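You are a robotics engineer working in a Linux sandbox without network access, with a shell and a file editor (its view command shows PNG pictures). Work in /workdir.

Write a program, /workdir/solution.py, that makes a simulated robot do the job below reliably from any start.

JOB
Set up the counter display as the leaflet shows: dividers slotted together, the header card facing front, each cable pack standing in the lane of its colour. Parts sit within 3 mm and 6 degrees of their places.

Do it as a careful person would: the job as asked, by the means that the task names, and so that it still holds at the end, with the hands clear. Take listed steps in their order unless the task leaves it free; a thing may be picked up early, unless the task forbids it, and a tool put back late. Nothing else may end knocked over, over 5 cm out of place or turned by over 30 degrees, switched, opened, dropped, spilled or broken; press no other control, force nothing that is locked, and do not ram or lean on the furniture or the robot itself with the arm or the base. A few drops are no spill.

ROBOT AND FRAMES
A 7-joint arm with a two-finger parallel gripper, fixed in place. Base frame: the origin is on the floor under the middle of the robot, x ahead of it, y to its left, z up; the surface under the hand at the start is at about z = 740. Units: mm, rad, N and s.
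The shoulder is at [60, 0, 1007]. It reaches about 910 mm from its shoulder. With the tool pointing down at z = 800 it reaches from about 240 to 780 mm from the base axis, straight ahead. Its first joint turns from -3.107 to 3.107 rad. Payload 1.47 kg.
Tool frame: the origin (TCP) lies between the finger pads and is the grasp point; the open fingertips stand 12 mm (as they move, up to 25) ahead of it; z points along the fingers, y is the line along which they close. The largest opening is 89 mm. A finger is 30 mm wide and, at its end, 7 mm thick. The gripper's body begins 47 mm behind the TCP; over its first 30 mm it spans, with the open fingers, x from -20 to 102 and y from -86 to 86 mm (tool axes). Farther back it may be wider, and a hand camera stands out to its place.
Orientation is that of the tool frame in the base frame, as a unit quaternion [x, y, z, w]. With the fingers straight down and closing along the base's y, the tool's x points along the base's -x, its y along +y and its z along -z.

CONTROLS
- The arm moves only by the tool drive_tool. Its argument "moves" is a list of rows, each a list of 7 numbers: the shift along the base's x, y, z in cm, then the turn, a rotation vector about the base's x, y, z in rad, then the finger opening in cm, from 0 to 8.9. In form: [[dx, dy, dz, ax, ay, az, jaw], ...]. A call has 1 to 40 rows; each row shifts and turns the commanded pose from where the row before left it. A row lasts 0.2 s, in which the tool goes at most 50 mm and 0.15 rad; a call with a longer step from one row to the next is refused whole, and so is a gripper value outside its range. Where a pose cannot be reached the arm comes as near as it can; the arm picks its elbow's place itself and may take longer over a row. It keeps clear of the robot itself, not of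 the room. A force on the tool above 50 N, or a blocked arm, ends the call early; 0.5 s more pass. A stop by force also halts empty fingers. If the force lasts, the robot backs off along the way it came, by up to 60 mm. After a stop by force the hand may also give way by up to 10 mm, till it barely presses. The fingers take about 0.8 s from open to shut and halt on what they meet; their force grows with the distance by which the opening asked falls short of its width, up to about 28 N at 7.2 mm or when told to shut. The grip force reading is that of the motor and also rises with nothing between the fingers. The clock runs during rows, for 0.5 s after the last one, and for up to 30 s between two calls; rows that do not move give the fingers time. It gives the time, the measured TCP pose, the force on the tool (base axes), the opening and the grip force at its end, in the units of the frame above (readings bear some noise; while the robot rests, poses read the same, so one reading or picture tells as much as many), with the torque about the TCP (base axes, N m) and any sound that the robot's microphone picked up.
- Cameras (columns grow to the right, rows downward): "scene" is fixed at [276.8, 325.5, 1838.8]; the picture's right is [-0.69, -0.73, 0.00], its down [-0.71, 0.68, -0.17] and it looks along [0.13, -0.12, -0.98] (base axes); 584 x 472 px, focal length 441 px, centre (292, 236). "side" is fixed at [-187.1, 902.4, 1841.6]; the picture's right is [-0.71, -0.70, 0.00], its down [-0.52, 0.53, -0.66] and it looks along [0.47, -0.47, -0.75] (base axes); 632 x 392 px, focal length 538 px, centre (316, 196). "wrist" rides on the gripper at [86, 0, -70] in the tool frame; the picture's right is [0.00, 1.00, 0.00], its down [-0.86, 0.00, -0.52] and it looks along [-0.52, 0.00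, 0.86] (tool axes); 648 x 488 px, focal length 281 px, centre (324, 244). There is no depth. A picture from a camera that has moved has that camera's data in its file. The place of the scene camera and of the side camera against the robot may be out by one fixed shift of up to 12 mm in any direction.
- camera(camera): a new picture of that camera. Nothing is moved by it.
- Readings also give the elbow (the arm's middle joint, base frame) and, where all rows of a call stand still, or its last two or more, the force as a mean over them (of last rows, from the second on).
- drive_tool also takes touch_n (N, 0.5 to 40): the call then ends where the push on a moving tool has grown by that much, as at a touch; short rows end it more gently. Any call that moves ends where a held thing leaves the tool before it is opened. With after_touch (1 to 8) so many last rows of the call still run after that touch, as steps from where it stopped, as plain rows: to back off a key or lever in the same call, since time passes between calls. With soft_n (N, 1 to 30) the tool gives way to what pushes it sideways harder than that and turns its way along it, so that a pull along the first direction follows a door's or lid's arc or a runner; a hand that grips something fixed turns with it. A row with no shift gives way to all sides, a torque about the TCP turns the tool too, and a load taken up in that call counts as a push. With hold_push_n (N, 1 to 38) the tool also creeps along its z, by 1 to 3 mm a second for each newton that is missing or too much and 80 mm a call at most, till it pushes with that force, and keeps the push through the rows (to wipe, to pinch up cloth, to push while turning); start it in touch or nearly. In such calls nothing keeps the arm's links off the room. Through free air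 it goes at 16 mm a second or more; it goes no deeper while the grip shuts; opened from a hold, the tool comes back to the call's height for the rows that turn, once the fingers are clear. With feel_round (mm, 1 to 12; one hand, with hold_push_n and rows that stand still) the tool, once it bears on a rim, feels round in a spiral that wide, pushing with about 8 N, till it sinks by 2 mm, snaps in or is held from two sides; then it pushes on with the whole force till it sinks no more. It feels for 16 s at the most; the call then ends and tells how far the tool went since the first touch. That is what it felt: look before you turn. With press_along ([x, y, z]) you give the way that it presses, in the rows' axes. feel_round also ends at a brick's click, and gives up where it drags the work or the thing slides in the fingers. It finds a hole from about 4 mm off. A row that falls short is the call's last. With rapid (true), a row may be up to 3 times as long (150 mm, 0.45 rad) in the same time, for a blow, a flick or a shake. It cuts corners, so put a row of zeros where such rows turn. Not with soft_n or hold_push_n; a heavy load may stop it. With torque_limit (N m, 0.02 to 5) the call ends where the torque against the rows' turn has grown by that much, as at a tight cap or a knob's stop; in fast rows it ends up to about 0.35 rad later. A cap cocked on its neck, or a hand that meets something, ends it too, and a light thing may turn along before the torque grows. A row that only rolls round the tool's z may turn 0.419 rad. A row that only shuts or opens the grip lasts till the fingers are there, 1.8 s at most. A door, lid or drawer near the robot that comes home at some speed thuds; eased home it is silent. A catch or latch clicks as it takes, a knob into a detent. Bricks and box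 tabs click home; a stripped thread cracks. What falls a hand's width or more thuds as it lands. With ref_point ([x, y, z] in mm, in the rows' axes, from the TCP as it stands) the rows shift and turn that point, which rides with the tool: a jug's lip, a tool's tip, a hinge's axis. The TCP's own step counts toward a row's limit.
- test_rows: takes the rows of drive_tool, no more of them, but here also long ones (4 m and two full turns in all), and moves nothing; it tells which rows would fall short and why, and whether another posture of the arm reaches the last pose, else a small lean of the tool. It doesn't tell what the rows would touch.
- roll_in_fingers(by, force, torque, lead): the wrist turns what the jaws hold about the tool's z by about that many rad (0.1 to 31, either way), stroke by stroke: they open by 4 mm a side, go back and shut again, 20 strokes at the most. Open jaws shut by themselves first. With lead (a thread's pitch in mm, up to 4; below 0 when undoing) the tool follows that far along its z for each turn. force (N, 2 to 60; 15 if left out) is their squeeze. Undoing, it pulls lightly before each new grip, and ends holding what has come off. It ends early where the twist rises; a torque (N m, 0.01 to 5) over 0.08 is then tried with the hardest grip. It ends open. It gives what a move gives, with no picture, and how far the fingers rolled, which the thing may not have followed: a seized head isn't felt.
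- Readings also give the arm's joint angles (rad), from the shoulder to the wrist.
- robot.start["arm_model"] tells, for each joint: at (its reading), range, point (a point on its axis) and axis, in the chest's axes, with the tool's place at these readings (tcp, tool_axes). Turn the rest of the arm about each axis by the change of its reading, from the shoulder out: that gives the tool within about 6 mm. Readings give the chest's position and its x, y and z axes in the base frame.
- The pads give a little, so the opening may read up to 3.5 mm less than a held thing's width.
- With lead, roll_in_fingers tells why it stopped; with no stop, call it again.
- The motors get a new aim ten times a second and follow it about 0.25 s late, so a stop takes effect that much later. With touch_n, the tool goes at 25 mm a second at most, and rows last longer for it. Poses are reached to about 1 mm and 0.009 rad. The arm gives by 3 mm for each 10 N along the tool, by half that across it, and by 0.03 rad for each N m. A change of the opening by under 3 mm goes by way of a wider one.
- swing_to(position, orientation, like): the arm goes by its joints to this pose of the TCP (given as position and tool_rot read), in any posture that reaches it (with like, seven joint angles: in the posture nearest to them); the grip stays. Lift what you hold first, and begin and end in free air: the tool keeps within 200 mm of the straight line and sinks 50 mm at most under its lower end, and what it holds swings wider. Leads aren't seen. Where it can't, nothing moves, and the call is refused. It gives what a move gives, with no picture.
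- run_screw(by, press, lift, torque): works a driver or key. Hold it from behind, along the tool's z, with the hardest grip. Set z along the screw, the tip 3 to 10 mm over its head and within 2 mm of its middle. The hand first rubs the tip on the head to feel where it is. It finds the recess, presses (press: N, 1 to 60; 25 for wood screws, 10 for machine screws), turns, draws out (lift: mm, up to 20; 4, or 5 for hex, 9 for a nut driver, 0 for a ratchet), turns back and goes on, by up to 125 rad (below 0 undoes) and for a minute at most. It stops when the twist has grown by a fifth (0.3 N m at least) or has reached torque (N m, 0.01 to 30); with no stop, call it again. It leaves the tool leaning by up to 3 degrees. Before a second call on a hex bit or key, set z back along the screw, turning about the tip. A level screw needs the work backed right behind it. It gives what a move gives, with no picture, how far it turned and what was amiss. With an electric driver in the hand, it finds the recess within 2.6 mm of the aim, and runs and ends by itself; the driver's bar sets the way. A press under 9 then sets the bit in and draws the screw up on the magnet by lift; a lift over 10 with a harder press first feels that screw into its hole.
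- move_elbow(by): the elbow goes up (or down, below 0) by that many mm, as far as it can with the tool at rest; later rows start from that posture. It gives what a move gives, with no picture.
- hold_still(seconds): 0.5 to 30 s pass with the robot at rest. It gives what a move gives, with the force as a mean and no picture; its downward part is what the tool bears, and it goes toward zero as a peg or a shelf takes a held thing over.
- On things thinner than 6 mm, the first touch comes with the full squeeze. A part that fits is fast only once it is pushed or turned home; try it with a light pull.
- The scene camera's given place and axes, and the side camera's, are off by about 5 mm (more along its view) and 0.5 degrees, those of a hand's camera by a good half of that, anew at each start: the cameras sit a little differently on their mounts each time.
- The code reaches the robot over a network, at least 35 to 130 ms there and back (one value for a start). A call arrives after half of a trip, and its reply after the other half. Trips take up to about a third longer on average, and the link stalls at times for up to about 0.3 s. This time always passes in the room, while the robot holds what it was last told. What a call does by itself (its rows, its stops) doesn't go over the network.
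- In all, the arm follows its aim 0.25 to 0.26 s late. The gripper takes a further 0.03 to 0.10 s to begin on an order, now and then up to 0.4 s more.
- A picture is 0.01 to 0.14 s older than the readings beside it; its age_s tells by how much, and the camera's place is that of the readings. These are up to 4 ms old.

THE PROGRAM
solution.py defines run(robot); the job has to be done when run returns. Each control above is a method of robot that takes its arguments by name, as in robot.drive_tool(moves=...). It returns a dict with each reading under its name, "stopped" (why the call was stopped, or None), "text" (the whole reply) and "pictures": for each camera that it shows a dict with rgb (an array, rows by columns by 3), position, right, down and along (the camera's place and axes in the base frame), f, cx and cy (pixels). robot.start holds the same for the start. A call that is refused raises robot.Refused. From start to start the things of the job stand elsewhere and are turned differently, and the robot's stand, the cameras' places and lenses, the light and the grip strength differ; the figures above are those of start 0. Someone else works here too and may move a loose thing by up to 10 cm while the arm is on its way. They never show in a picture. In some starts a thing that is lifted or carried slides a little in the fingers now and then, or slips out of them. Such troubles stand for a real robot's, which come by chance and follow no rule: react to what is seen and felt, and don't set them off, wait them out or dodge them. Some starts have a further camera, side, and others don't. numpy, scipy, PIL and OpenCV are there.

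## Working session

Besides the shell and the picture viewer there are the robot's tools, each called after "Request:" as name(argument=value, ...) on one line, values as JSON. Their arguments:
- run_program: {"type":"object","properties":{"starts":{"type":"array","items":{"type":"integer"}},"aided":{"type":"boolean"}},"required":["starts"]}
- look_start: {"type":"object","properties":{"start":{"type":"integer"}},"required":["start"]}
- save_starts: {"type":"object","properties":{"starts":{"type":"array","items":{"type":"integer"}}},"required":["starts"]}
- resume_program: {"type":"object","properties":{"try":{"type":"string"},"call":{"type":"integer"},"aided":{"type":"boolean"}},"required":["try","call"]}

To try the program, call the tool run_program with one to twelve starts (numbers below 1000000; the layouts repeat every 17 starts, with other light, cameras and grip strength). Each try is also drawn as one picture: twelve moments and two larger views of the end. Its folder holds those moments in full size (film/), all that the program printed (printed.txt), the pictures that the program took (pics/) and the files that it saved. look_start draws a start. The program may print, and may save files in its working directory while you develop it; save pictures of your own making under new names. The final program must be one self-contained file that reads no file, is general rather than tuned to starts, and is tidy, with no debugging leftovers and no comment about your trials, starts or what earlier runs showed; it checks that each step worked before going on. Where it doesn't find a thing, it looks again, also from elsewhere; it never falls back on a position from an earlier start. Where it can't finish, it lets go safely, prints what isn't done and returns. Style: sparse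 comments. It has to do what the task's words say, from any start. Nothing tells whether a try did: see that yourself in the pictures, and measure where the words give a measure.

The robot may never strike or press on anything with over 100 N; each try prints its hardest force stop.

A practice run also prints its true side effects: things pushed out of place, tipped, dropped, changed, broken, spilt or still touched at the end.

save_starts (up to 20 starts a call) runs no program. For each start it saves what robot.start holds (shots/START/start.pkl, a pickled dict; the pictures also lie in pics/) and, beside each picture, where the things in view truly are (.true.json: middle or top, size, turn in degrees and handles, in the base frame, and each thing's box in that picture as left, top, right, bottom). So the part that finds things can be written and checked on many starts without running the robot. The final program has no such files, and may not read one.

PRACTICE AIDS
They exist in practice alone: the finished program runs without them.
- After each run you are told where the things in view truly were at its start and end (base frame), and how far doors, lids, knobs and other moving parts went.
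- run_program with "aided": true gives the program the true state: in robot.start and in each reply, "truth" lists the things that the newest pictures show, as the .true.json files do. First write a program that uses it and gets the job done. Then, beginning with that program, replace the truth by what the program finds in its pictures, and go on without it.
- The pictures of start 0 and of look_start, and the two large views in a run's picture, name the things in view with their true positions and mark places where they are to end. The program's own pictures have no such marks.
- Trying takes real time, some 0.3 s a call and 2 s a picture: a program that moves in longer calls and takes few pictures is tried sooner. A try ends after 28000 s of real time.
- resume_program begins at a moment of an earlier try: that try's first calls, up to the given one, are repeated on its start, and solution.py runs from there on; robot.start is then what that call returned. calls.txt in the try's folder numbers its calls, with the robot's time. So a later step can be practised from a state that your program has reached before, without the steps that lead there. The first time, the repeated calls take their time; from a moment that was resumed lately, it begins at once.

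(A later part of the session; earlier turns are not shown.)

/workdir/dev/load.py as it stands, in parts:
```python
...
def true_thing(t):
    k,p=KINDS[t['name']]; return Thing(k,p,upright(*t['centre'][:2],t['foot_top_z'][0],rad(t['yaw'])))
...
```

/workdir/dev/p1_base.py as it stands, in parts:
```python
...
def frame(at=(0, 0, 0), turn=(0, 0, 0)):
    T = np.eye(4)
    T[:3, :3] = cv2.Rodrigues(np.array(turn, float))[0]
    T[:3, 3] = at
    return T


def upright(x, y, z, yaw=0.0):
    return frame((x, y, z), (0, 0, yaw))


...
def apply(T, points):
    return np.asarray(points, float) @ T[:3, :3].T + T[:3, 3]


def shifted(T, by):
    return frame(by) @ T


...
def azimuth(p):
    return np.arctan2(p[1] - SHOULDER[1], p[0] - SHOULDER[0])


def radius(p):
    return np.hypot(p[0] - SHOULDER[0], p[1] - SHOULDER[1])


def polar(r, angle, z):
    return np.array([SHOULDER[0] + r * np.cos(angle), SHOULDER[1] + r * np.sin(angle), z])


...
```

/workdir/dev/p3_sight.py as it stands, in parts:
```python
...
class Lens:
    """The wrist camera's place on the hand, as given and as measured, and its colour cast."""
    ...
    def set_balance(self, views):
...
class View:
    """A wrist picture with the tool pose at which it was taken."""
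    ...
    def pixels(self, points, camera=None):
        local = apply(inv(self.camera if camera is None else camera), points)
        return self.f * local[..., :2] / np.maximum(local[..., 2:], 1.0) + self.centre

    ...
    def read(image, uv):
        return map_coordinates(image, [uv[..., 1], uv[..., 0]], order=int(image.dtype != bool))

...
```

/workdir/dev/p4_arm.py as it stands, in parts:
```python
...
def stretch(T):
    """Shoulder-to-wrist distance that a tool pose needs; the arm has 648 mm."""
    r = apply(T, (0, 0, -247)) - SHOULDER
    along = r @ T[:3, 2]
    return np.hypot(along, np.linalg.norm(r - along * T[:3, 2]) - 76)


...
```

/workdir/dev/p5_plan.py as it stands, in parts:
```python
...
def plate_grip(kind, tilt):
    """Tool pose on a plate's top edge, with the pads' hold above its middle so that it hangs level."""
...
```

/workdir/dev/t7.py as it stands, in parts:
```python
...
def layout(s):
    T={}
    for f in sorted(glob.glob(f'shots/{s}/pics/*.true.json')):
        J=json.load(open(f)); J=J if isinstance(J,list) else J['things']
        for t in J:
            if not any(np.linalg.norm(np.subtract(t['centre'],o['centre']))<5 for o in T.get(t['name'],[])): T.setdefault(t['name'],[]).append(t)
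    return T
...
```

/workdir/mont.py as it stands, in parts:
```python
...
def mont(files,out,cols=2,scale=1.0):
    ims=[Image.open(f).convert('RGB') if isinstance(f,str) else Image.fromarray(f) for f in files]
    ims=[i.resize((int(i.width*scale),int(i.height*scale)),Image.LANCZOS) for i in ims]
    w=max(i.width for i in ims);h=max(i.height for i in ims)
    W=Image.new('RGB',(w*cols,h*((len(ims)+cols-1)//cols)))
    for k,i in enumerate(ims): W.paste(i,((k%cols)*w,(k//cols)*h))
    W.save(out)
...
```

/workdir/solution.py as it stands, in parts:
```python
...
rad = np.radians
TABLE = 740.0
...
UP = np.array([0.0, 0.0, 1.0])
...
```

```bash
cd /workdir && cat dev/e7.py; cat dev/t6.py; ls runs; ls start0/pics shots/0/pics; cat mont.py
```

```text
import pickle
def run(robot):
    a = Arm(robot); log = []; T = {}; ev = []
    for t in robot.start['truth']: T.setdefault(t['name'], []).append(t)
    def P(t): return upright(*t['centre'][:2], t['foot_top_z'][0], rad(t['yaw']))
    st = {'S': P(T['display stand'][0])}
    def say(*x): ev.append(' '.join(map(str, x)))
    def pic(tag, name=None):
        r = robot.camera(camera='wrist')
        log.append(dict(tag=tag, name=name, pic=r['pictures']['wrist'], opening=a.opening, pose=a.pose, truth=r.get('truth'), clock=a.reply['clock']))
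        for t in r['truth']:
            if t['name'] == 'display stand': st['S'] = P(t)
            if t['name'] in T:
                k = min(T[t['name']], key=lambda o: np.linalg.norm(np.subtract(o['centre'], t['centre']))); 
                d = np.linalg.norm(np.subtract(k['centre'], t['centre']))
                if t['name'] != name:
                    if d > 8: say('MOVED', tag, name, t['name'], k['centre'], t['centre'], t['yaw'], t['tilt'])
                    k.update(t)
        c = [t for t in r['truth'] if t['name'] == name]
        return min(c, key=lambda t: np.linalg.norm(t['centre'] - a.pose[:3, 3])) if c else None
    def heading(G): return np.arctan2(G[0, 1], -G[1, 1])
    def reset(G):
        az = azimuth(G[:3, 3]); r = np.clip(np.hypot(*(G[:2, 3] - SHOULDER[:2])), 300, 450); h = heading(G)
        Q = hand((60 + r * np.cos(az), r * np.sin(az), 1050), h)
        if a.aim[2, 3] < 1000:
            az0 = azimuth(a.aim[:3, 3]); r0 = np.clip(np.hypot(*(a.aim[:2, 3] - SHOULDER[:2])), 300, 450)
            a.travel(hand((60 + r0 * np.cos(az0), r0 * np.sin(az0), 1050), heading(a.aim)))
        a.take(robot.swing_to(position=list(map(float, Q[:3, 3])), orientation=list(map(float, Rotation.from_matrix(Q[:3, :3]).as_quat())), like=[float(az), -.1, 0, 1.9, 0, 1.4, float(wrap(az - h))])); a.aim = Q
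    def trim(G, n=2):
        for i in range(n):
            d = G[:3, 3] - a.pose[:3, 3]; w = turn_of(G @ inv(a.pose))
            if np.linalg.norm(d) < .6 and np.linalg.norm(w) < .005: break
            N = frame(turn=w) @ a.aim; N[:3, 3] = a.aim[:3, 3] + d
            a.step(N)
    def carry(name, t, rel, grip, jaw, shut, out, clear):
        G0 = t['P'] @ grip
        reset(G0); a.jaw = jaw
        a.travel(shifted(G0, UP * 60)); n = pic('pre', name)
        if n is None or np.linalg.norm(np.subtract(n['centre'], t['centre'])) > 4:
            say('MOVED target', name, t['centre'], n and (n['centre'], n['yaw'])); return
        a.step(G0, step=8, touch_n=8); a.grip(shut)
        ref = apply(inv(a.pose), t['centre']); w0 = a.opening; tl = t['tilt']
        def held(tag):
            nonlocal ref
            n = pic(tag, name)
            if n is None or abs(a.opening - w0) > 1.5: 
                say('LOST', name, tag, a.reply['clock'], a.opening, n and (n['centre'], n['tilt']), 'hand', a.pose[:3, 3].round(), a.reply.get('stopped')); return False
            now = apply(inv(a.pose), n['centre'])
            if np.linalg.norm((now - ref)[[0, 2]]) > 1.8 or n['tilt'] > 1:
                say('SLID', name, tag, a.reply['clock'], 'base', (a.pose[:3, :3] @ (now - ref)).round(1), 'tool', (now - ref).round(1), 'tilt', n['tilt'], n['foot_top_z'][1] - n['foot_top_z'][0]); ref = now
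            return True
        G1 = st['S'] @ rel @ grip
        hi = G0[2, 3] + clear
        def via(G):
            Q = at_height(G, hi)
            while stretch(Q) > 640: Q = shifted(Q, -10 * np.array([np.cos(azimuth(G[:3, 3])), np.sin(azimuth(G[:3, 3])), 0]))
            return Q
        try:
            a.step(shifted(a.aim, UP * 30), step=10)
            if not held('lift'): raise Trouble('lost')
            a.travel(via(G0), via(G1), step=30)
            if not held('high'): raise Trouble('lost')
            G1 = st['S'] @ rel @ grip
            H = shifted(G1, UP * 66); a.travel(H); trim(H)
            if not held('hover'): raise Trouble('lost')
            for k in range(3):
                h = a.pose[2, 3] - G1[2, 3]
                a.step(shifted(a.aim, -UP * (h + 2)), step=max(h / 38, 1), touch_n=5)
                h = a.pose[2, 3] - G1[2, 3]
                if h < 5 or 'pack' in name: break
                a.take(robot.drive_tool(moves=[[0, 0, 0, 0, 0, 0, a.jaw / 10]] * 2, hold_push_n=8, feel_round=3, press_along=[0, 0, -1])); a.aim = a.pose
                say('feel', name, round(h, 1), '->', (st['S'][:3, :3].T @ (a.pose[:3, 3] - G1[:3, 3])).round(1), a.reply['stopped'], [x for x in a.reply if x not in robot.start and x != 'truth'])
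                st['txt'] = a.reply
                if a.pose[2, 3] - G1[2, 3] < 3: break
            a.grip(out)
            a.step(shifted(a.aim, UP * 40), step=10); a.travel(via(G1)); n = pic('done', name)
            if n:
                t.update(n); e = apply(inv(st['S'] @ rel), [*n['centre'][:2], n['foot_top_z'][0]])
                if np.abs(e).max() > 2.5 or n['tilt'] > 1: say('OFF', name, e.round(1), n['tilt'])
        except Trouble as e:
            say('trouble', name, e); a.aim = a.pose
            try: a.travel(via(a.pose)); a.grip(60); n = pic('after', name)
            except Trouble: pass
    def plate(name, t, rel, H, along, depth, both=True):
        t['P'] = src = P(t)
        side = -1 if src[:3, 0] @ (src[:3, 3] - SHOULDER) < 0 else 1
        for tilt in rad([10, 20, 30, 40, 50]):
            e = along and -(4 + 15 * np.cos(tilt))
            g = upright(0, 0, 0, 0 if side > 0 else np.pi) @ hand((e, 0, H - depth + (15 * np.sin(tilt) - 3) * bool(along)), 0, tilt) @ frame((0, 0, -24.5))
            if stretch(shifted(src @ g, UP * 60)) < 643: break
        ds = [rel, rel @ upright(0, 0, 0, np.pi)] if both else [rel]
        rel = min(ds, key=lambda d: abs(wrap(azimuth(st['S'][:3, 3]) - heading(st['S'] @ d @ g))))
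        carry(name, t, rel, g, 20, 0, 12, 125)
    try:
        a.travel(at_height(a.pose, 1050))
        plate('long divider', T['long divider'][0], frame((0, -3.85, 3.5)), 52, 0, 18)
        for t, x in zip(T['short divider'], (0, -60, 60)):
            plate('short divider', t, upright(x, -3.85, 3.5, np.pi / 2), 52, 1, 16)
        plate('header card', T['header card'][0], frame((0, 44.0, 3.5)), 175, 0, 24, both=False)
        for row, y in enumerate((17.8, -25.5)):
            for c, x in (('red', -90.4), ('blue', 30), ('yellow', -30), ('orange', 90.4)):
                name = c + ' cable pack'; t = T[name][row]; src = P(t); rel = frame((x, y, 3.5))
                if src[:3, 1] @ (src[:3, 3] - SHOULDER) < 0: src = src @ upright(0, 0, 0, np.pi)
                t['P'] = src
                if c in ('red', 'blue'): carry(name, t, rel, hand((0, 0, 82 - 14), -np.pi / 2, rad(-12)) @ frame((0, 0, -23)), 62, 38, 54, 205)
                else: carry(name, t, rel, hand((0, 0, 82 + 5), -np.pi / 2, rad(-12)) @ frame((0, 0, -24)), 54, 28, 44, 205)
    except Exception as e: say('END', repr(e))
    if 'txt' in st: st['txt'] = {k: v for k, v in st['txt'].items() if k != 'truth'}
    pickle.dump((log, T), open('log.pkl', 'wb')); pickle.dump(st, open('st.pkl', 'wb'))
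    open('ev.txt', 'w').write('\n'.join(ev) + '\n')
exec(open('/workdir/dev/load.py').read())
from collections import defaultdict
R=defaultdict(list); B={}
def tally(v,t,th):
    f=match(v,t,t.pose,th,3); e=-misfit(v,f,t.pose); d=apply(inv(v.camera),apply(t.pose,f[0]))[:,2]
    allp=outline(v,t,t.pose,th,3)[0]
    def key(p):
        w=t.kind.ways[np.argmin(np.abs(t.kind.points-p).sum(1))].argmax(); q=np.abs(p).round(1).tolist()
        if t.kind is STAND: q[1]=round(p[1],1)
        q[w]='*'; return (t.kind.name[:5],*map(str,q))
    for p in allp: R[key(p)+('n',)].append(1)
    for p,x,z in zip(f[0],e,d): R[key(p)].append((x,x*z/v.f))
for f in sorted(glob.glob('runs/007_*/log.pkl')):
    log,T=pickle.load(open(f,'rb'))
    lens,V,S,C,st,_,L,k=boot(log); B[f]=(lens.mount,lens.balance,st.pose)
    th=[st]+[true_thing(t) for k in T if k in KINDS and 'stand' not in k for t in T[k]]
    N=[v for v,l in zip(V,log) if l['tag']!='survey']
    for t in th:
        if t.kind is PACK: W=[v for v in N if np.linalg.norm(v.camera[:3,3]-t.middle)<330]; t.pose=fit(W+S,t,th,(1,1,0,0,0,.02))[0]
        elif t.kind is CARD: W=[v for v,l in zip(V,log) if l['tag']=='cardfront']; t.pose=fit(W+S,t,th,(1,1,0,.03,0,.01))[0]
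        elif t.kind is STAND: W=C
        else: W=[v for v,l in zip(V,log) if 'div' in l['tag']]+C
        for v in W: tally(v,t,th)
pickle.dump(B,open('/tmp/boots.pkl','wb'))
for k in sorted(R):
    if k[-1]!='n' and len(R[k])>25:
        a=np.array(R[k]); print(k,len(a),'of',len(R[k+('n',)]),'px %.2f sd %.2f mm %.2f'%(np.median(a[:,0]),a[:,0].std(),np.median(a[:,1])))
002_start9
003_start2
004_start4
005_start4
006_start23
006_start28
007_start17
007_start19
007_start20
007_start22
007_start24
007_start25
007_start26
007_start27
007_start30
007_start33
008_start17
009_start19
010_start34
010_start35
010_start37
010_start38
010_start39
010_start41
shots/0/pics:
000_scene.json
000_scene.png
000_scene.true.json
000_side.json
000_side.png
000_side.true.json
000_wrist.json
000_wrist.png
000_wrist.true.json

start0/pics:
000_scene.json
000_scene.png
000_side.json
000_side.png
000_wrist.json
000_wrist.png
import sys
from PIL import Image
def mont(files,out,cols=2,scale=1.0):
    ims=[Image.open(f).convert('RGB') if isinstance(f,str) else Image.fromarray(f) for f in files]
    ims=[i.resize((int(i.width*scale),int(i.height*scale)),Image.LANCZOS) for i in ims]
    w=max(i.width for i in ims);h=max(i.height for i in ims)
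    W=Image.new('RGB',(w*cols,h*((len(ims)+cols-1)//cols)))
    for k,i in enumerate(ims): W.paste(i,((k%cols)*w,(k//cols)*h))
    W.save(out)
if __name__=='__main__':
    mont(sys.argv[4:],sys.argv[1],int(sys.argv[2]),float(sys.argv[3]))
```

View /workdir/start0/pics/000_scene.png

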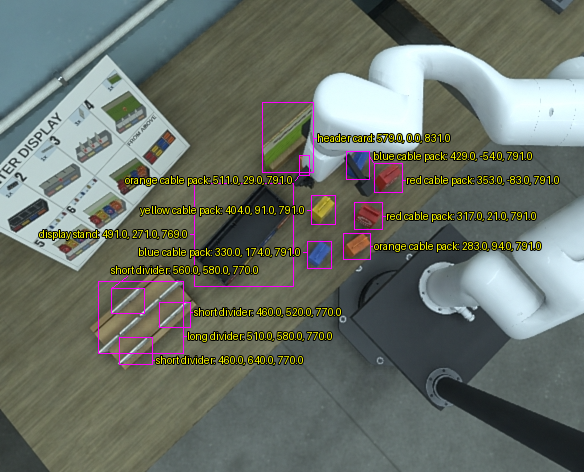

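View /workdir/start0/pics/000_side.png

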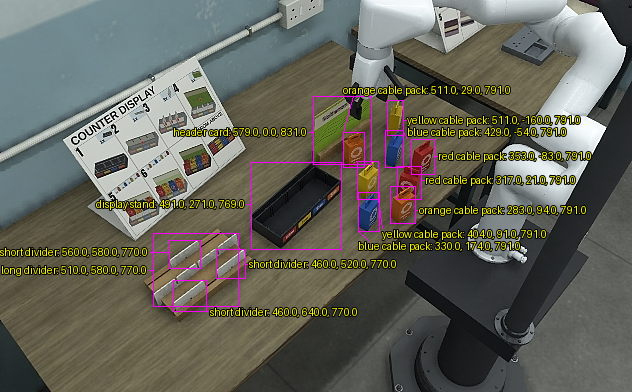

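```bash
cd /workdir && cat > /tmp/v1.py <<'E'
exec(open('/workdir/dev/load.py').read())
log,T=pickle.load(open('runs/010_start34/log.pkl','rb'))
print([(i,l['tag'],l['name'][:4]) for i,l in enumerate(log)][:45])
sel=[l for l in log if l['tag'] in('pre','hover','done')]
ims=[l['pic']['rgb'] for l in sel[:3]+sel[3:6]+sel[12:15]+sel[15:18]]
mont(ims,'/tmp/a.png',3,0.72)
E
python /tmp/v1.py; python dev/t7.py 0 6 11; python - <<'E'
exec(open('/workdir/dev/t7.py').read().split("if __name__")[0])
for s in range(17):
    T=layout(s)
    f=lambda t:(int(t['centre'][0]),int(t['centre'][1]),int(t['yaw']))
    print(s,'st',[f(t) for t in T['display stand']],'L',[f(t) for t in T['long divider']],'C',[f(t) for t in T['header card']],'lf',[f(t) for t in T.get('leaflet',[])], 'packs az/r',np.ptp([np.degrees(azimuth(t['centre'])) for k in T if 'pack' in k for t in T[k]]).round(), [int(g([np.degrees(azimuth(t['centre'])) for k in T if 'pack' in k for t in T[k]])) for g in (min,max)],[int(g([radius(t['centre']) for k in T if 'pack' in k for t in T[k]])) for g in (min,max)])
E
```

```text
[(0, 'pre', 'long'), (1, 'lift', 'long'), (2, 'high', 'long'), (3, 'hover', 'long'), (4, 'done', 'long'), (5, 'pre', 'shor'), (6, 'lift', 'shor'), (7, 'high', 'shor'), (8, 'hover', 'shor'), (9, 'done', 'shor'), (10, 'pre', 'shor'), (11, 'lift', 'shor'), (12, 'high', 'shor'), (13, 'pre', 'shor'), (14, 'lift', 'shor'), (15, 'high', 'shor'), (16, 'hover', 'shor'), (17, 'done', 'shor'), (18, 'pre', 'head'), (19, 'lift', 'head'), (20, 'high', 'head'), (21, 'hover', 'head'), (22, 'done', 'head'), (23, 'pre', 'red '), (24, 'lift', 'red '), (25, 'high', 'red '), (26, 'hover', 'red '), (27, 'done', 'red '), (28, 'pre', 'blue'), (29, 'lift', 'blue'), (30, 'high', 'blue'), (31, 'hover', 'blue'), (32, 'done', 'blue'),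 (33, 'pre', 'yell'), (34, 'lift', 'yell'), (35, 'high', 'yell'), (36, 'hover', 'yell'), (37, 'done', 'yell'), (38, 'pre', 'oran'), (39, 'lift', 'oran'), (40, 'high', 'oran'), (41, 'hover', 'oran'), (42, 'done', 'oran'), (43, 'pre', 'red '), (44, 'lift', 'red ')]
 0 n16  l20 s10/r2 s20/r2 s25/r2 h10 r0/r5 b0/r5 o0/r4 y0/r4 b0 r0 o0/r4 y0/r4 leaf 28 3
 6 n16  l30/s634 s10/r2 s35/r2 FAIL(the hand has no room for the short divider) h25/s624 r0/r5 o0/r5 y0/r4 b0/r4 r0 o0 y0/r4 b0/r4 leaf 999 2
11 n16  l35/s630 s10/r2 s35/r2/s633 s60/r2/s641 h10 y0/r5 o0/r5 r0/r4 b0/r4 y0 o0 r0/r4 b0/r4 leaf 999 2
0 st [(491, 271, -85)] L [(510, 580, -90)] C [(579, 0, -90)] lf [] packs az/r 52.0 [-19, 32] [242, 478]
1 st [(416, 181, -112)] L [(510, 480, -90)] C [(579, -100, -90)] lf [] packs az/r 37.0 [-37, 0] [234, 468]
2 st [(444, 258, -97)] L [(510, 530, -90)] C [(579, -50, -90)] lf [(839, 374, -96)] packs az/r 49.0 [-37, 11] [236, 446]
3 st [(220, 467, -47)] L [(57, 735, -45)] C [(515, 374, -45)] lf [] packs az/r 49.0 [11, 60] [316, 523]
4 st [(308, 522, -151)] L [(127, 735, -45)] C [(586, 374, -45)] lf [] packs az/r 37.0 [10, 47] [333, 584]
5 st [(343, 486, 58)] L [(127, 735, -45)] C [(586, 374, -45)] lf [] packs az/r 38.0 [16, 54] [346, 587]
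6 st [(314, 501, -27)] L [(163, 771, -45)] C [(622, 409, -45)] lf [] packs az/r 39.0 [16, 55] [411, 623]
7 st [(452, 158, -65)] L [(510, 430, -90)] C [(579, -150, -90)] lf [(799, 280, -76)] packs az/r 41.0 [-49, -8] [242, 559]
8 st [(412, 135, 168)] L [(510, 430, -90)] C [(579, -150, -90)] lf [] packs az/r 46.0 [-42, 3] [243, 457]
9 st [(503, 93, -46)] L [(510, 380, -90)] C [(579, -200, -90)] lf [(810, 217, -71)] packs az/r 36.0 [-45, -9] [266, 579]
10 st [(310, 370, -145)] L [(127, 665, -45)] C [(586, 303, -45)] lf [] packs az/r 35.0 [3, 39] [367, 527]
11 st [(542, 288, -118)] L [(610, 580, -90)] C [(679, 0, -90)] lf [] packs az/r 31.0 [-17, 14] [414, 561]
12 st [(219, 534, -143)] L [(127, 735, -45)] C [(586, 374, -45)] lf [] packs az/r 42.0 [13, 55] [361, 542]
13 st [(432, 202, 68)] L [(510, 480, -90)] C [(579, -100, -90)] lf [] packs az/r 41.0 [-39, 1] [236, 517]
14 st [(485, 250, -86)] L [(510, 530, -90)] C [(579, -50, -90)] lf [] packs az/r 44.0 [-34, 9] [257, 467]
15 st [(275, 475, -75)] L [(127, 735, -45)] C [(586, 374, -45)] lf [] packs az/r 36.0 [10, 46] [354, 572]
16 st [(321, 513, -56)] L [(127, 735, -45)] C [(586, 374, -45)] lf [] packs az/r 40.0 [13, 52] [346, 608]
```

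View /tmp/a.png

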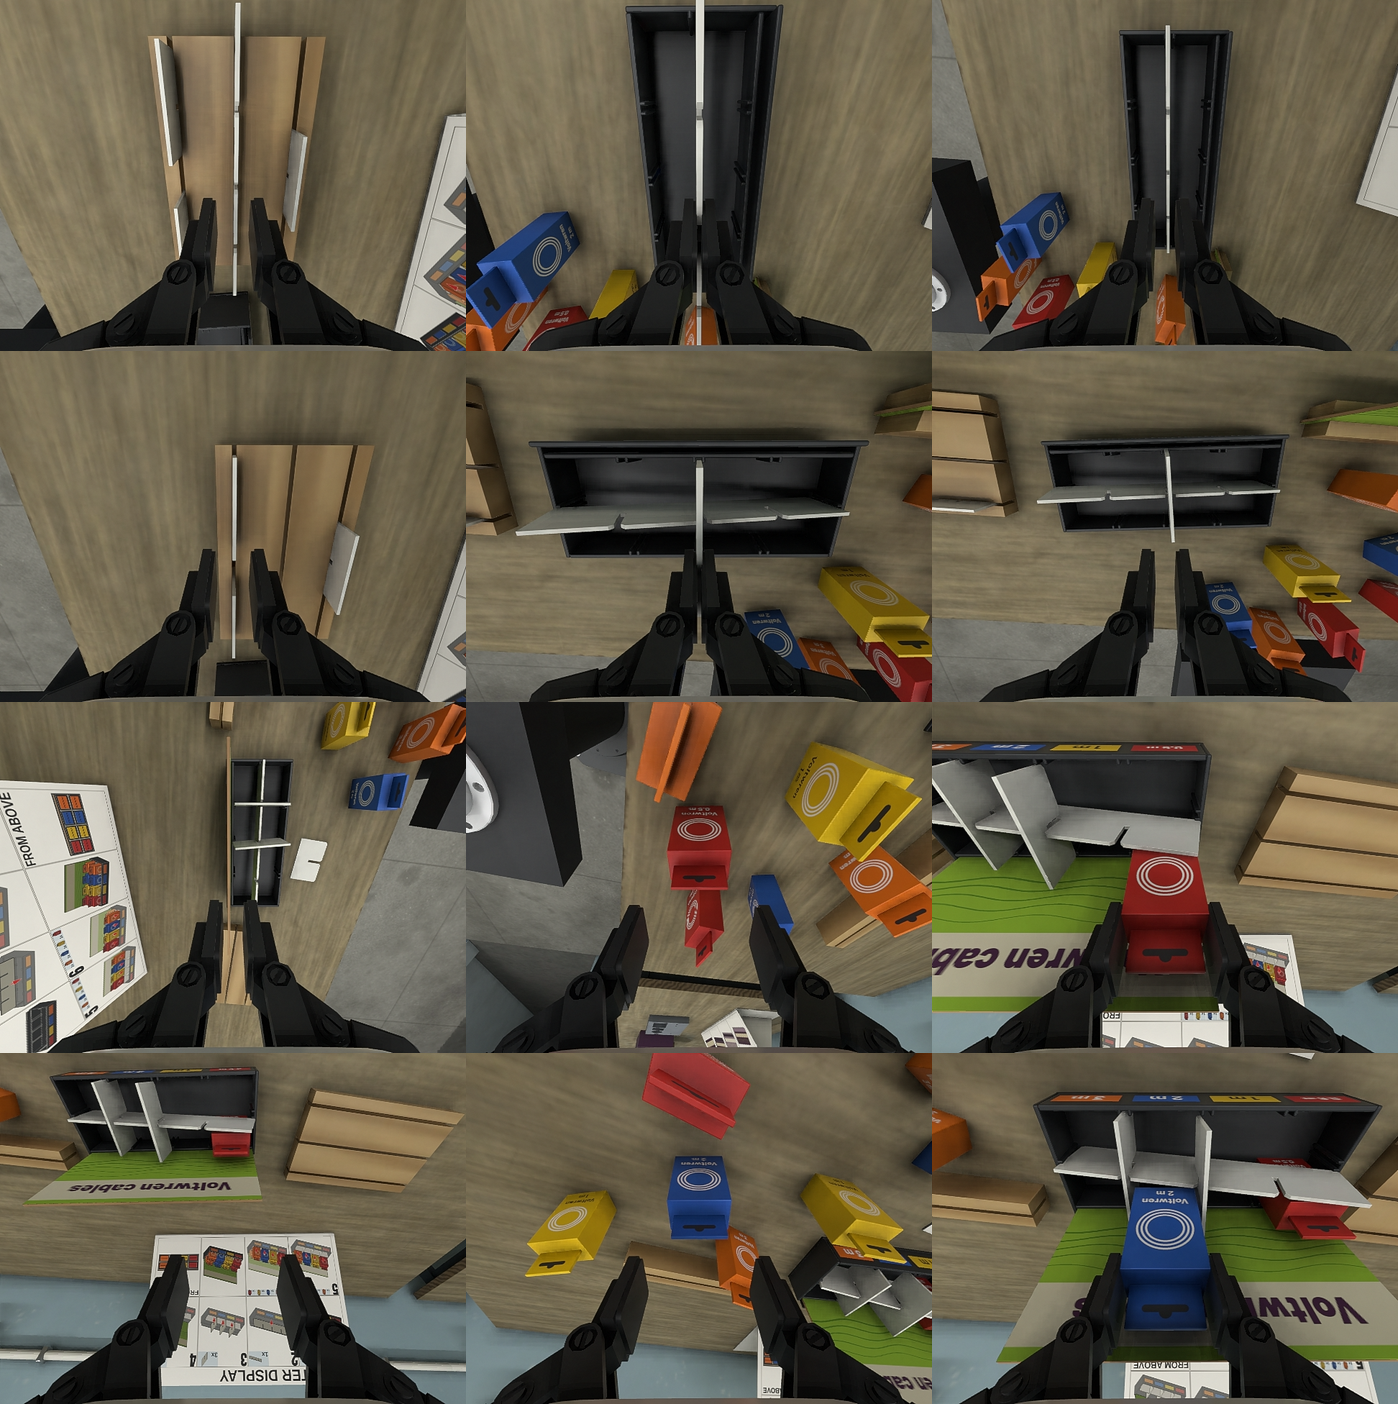

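```bash
cd /workdir && python - <<'E'
exec(open('/workdir/dev/t7.py').read().split("if __name__")[0])
for s in (6,11,16):
    T=layout(s); t=max(map(true_thing,T['short divider']),key=lambda t:radius(t.middle)); print(s,t.middle,radius(t.middle))
    for off in (0,10,20):
        print(off,[int(min(max(stretch(shifted(t.pose@upright(0,0,0,k)@frame((-off,0,0))@plate_grip(SHORT,rad(a)),h*UP)) for h in(0,30)) for k in (0,np.pi))) for a in range(30,75,5)])
st=pickle.load(open('runs/010_start34/st.pkl','rb')); print({k:(v if k not in('pictures','text') else list(v)[:3]) for k,v in st['txt'].items()})
s=pickle.load(open('shots/0/start.pkl','rb')); print(list(s))
E
ls runs/010_start34 | head; head -30 runs/010_start34/calls.txt | cut -c1-200; ls runs/010_start34/pics | head -5;  ls runs/010_start34/pics | wc -l
```

```text
6 [198. 806. 770.] 817.7285613209312
0 [677, 669, 662, 657, 653, 650, 648, 648, 648]
10 [672, 664, 658, 653, 649, 646, 645, 644, 645]
20 [668, 660, 654, 649, 645, 642, 641, 641, 641]
11 [660. 580. 770.] 834.5058418010026
0 [678, 668, 660, 653, 648, 643, 640, 639, 638]
10 [672, 662, 654, 647, 642, 638, 635, 633, 633]
20 [666, 657, 649, 642, 636, 632, 629, 628, 628]
16 [163. 771. 770.] 777.8495998584816
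0 [633, 625, 618, 613, 609, 605, 604, 603, 604]
10 [628, 620, 614, 608, 604, 601, 600, 599, 600]
20 [624, 616, 609, 604, 600, 597, 596, 595, 596]
{'stopped': None, 'text': ['c', 'l', 'o'], 'clock': 234.8, 'position': [479.2, 208.8, 819.2], 'tool_rot': [0.98, 0.054, 0.19, -0.026], 'contact_force': [1.5, 0.7, 8.8], 'mean force': [-0.5, -0.14, 7.75], 'wrist_torque': [0.23, 0.03, -0.16], 'grip_width': 3.3, 'grip_force': 25.1, 'joint angles': [0.663, 0.117, -0.236, 2.538, -0.506, 0.133, 0.815], 'elbow': [131.6, 42.9, 1290.4], "joints allow a turn about the tool's z of": [3.491, -4.189], 'the tool went since the first touch': [-0.5, -3.7, -2.5], 'chest position': [-0.1, 0.1, 1007.0], 'chest axes': [[1.0, 0.0, 0.0001], [0.0, 1.0, 0.0], [-0.0001, 0.0, 1.0]], 'pictures': []}
['stopped', 'text', 'clock', 'position', 'tool_rot', 'contact_force', 'wrist_torque', 'grip_width', 'grip_force', 'joint angles', 'elbow', 'chest position', 'chest axes', 'pictures', 'arm_model']
calls.txt
ev.txt
film
film.png
log.pkl
pics
printed.txt
solution.py
st.pkl
1 0.1 s test_rows
2 0.9 s drive_tool
3 5.3 s swing_to
4 5.4 s test_rows
5 7.9 s drive_tool
6 8.0 s camera
7 10.9 s drive_tool
8 12.1 s drive_tool
9 13.2 s drive_tool
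10 13.3 s camera
11 13.4 s test_rows
12 17.3 s drive_tool
13 17.4 s camera
14 17.4 s test_rows
15 18.6 s drive_tool
16 19.3 s drive_tool
17 20.1 s drive_tool
18 20.1 s camera
19 24.5 s drive_tool
20 29.4 s drive_tool
21 31.6 s drive_tool
22 48.8 s drive_tool
23 50.3 s drive_tool
24 67.4 s drive_tool
25 69.2 s drive_tool
26 70.6 s drive_tool
27 70.6 s test_rows
28 71.7 s drive_tool
29 71.8 s camera
30 71.9 s test_rows
000_scene.json
000_scene.png
000_side.json
000_side.png
000_wrist.json
132
```

```bash
cd /workdir && df -h . | tail -1; ls runs/010_start34/pics | sed -n 5,12p; python - <<'E'
exec(open('/workdir/dev/load.py').read())
for f in sorted(glob.glob('runs/007_*/log.pkl')):
    log,T=pickle.load(open(f,'rb'))
    lens=Lens(log[0]['pic'],log[0]['pose']); S=[View(l['pic'],l['pose'],l['opening'],lens) for l in log if l['tag']=='survey']; lens.set_balance(S)
    L=true_thing(T['long divider'][0]); out=f[9:16]
    for pts in (apply(L.pose,[(x,y,20) for x in range(-90,91,10) for y in(-22,-14,14,22)]),np.array([polar(r, a, TABLE) for r in range(380, 700, 15) for a in np.arange(-0.3, 1.2, 0.03)])):
        H=[]
        for v in S:
            uv=v.pixels(pts); uv=uv[v.read(v.free,uv)].round().astype(int)
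            hsv=cv2.cvtColor(cv2.GaussianBlur((v.raw*lens.balance).astype(np.float32),(0,0),.6),cv2.COLOR_RGB2HSV); H.append(hsv[uv[:,1],uv[:,0]])
        H=np.vstack(H); out+=' | '+' '.join(str(np.percentile(H[:,k]*(1,100,1)[k],(20,50,80)).round().astype(int)) for k in range(3))
    print(out)
E
```

```text
/dev/vda        252G  2.5G   79G   3% /
000_wrist.json
000_wrist.png
007_wrist.json
007_wrist.png
012_wrist.json
012_wrist.png
016_wrist.json
016_wrist.png
start17 | [34 36 38] [ 4 28 32] [146 161 183] | [43 46 51] [17 20 22] [ 95 121 142]
start19 | [36 38 39] [27 31 34] [138 150 171] | [47 50 76] [17 20 24] [ 89 121 145]
start20 | [34 35 75] [ 6 31 32] [143 149 170] | [43 46 82] [17 21 23] [ 97 122 138]
start22 | [36 37 39] [32 34 36] [146 157 168] | [ 44  47 156] [13 23 26] [ 88 122 141]
start24 | [32 34 36] [ 3 29 34] [142 158 170] | [ 42  44 188] [17 21 23] [ 85 122 140]
start25 | [36 38 77] [ 5 27 33] [129 146 164] | [46 49 57] [17 20 23] [ 92 120 138]
start27 | [36 38 39] [28 31 33] [144 156 174] | [ 44  49 182] [18 21 28] [ 94 124 147]
start30 | [ 35  37 142] [ 4 30 33] [137 157 174] | [45 48 79] [18 20 23] [ 90 121 140]
start33 | [ 36  37 201] [ 6 33 34] [141 150 171] | [ 43  46 177] [16 22 25] [ 95 123 138]
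```

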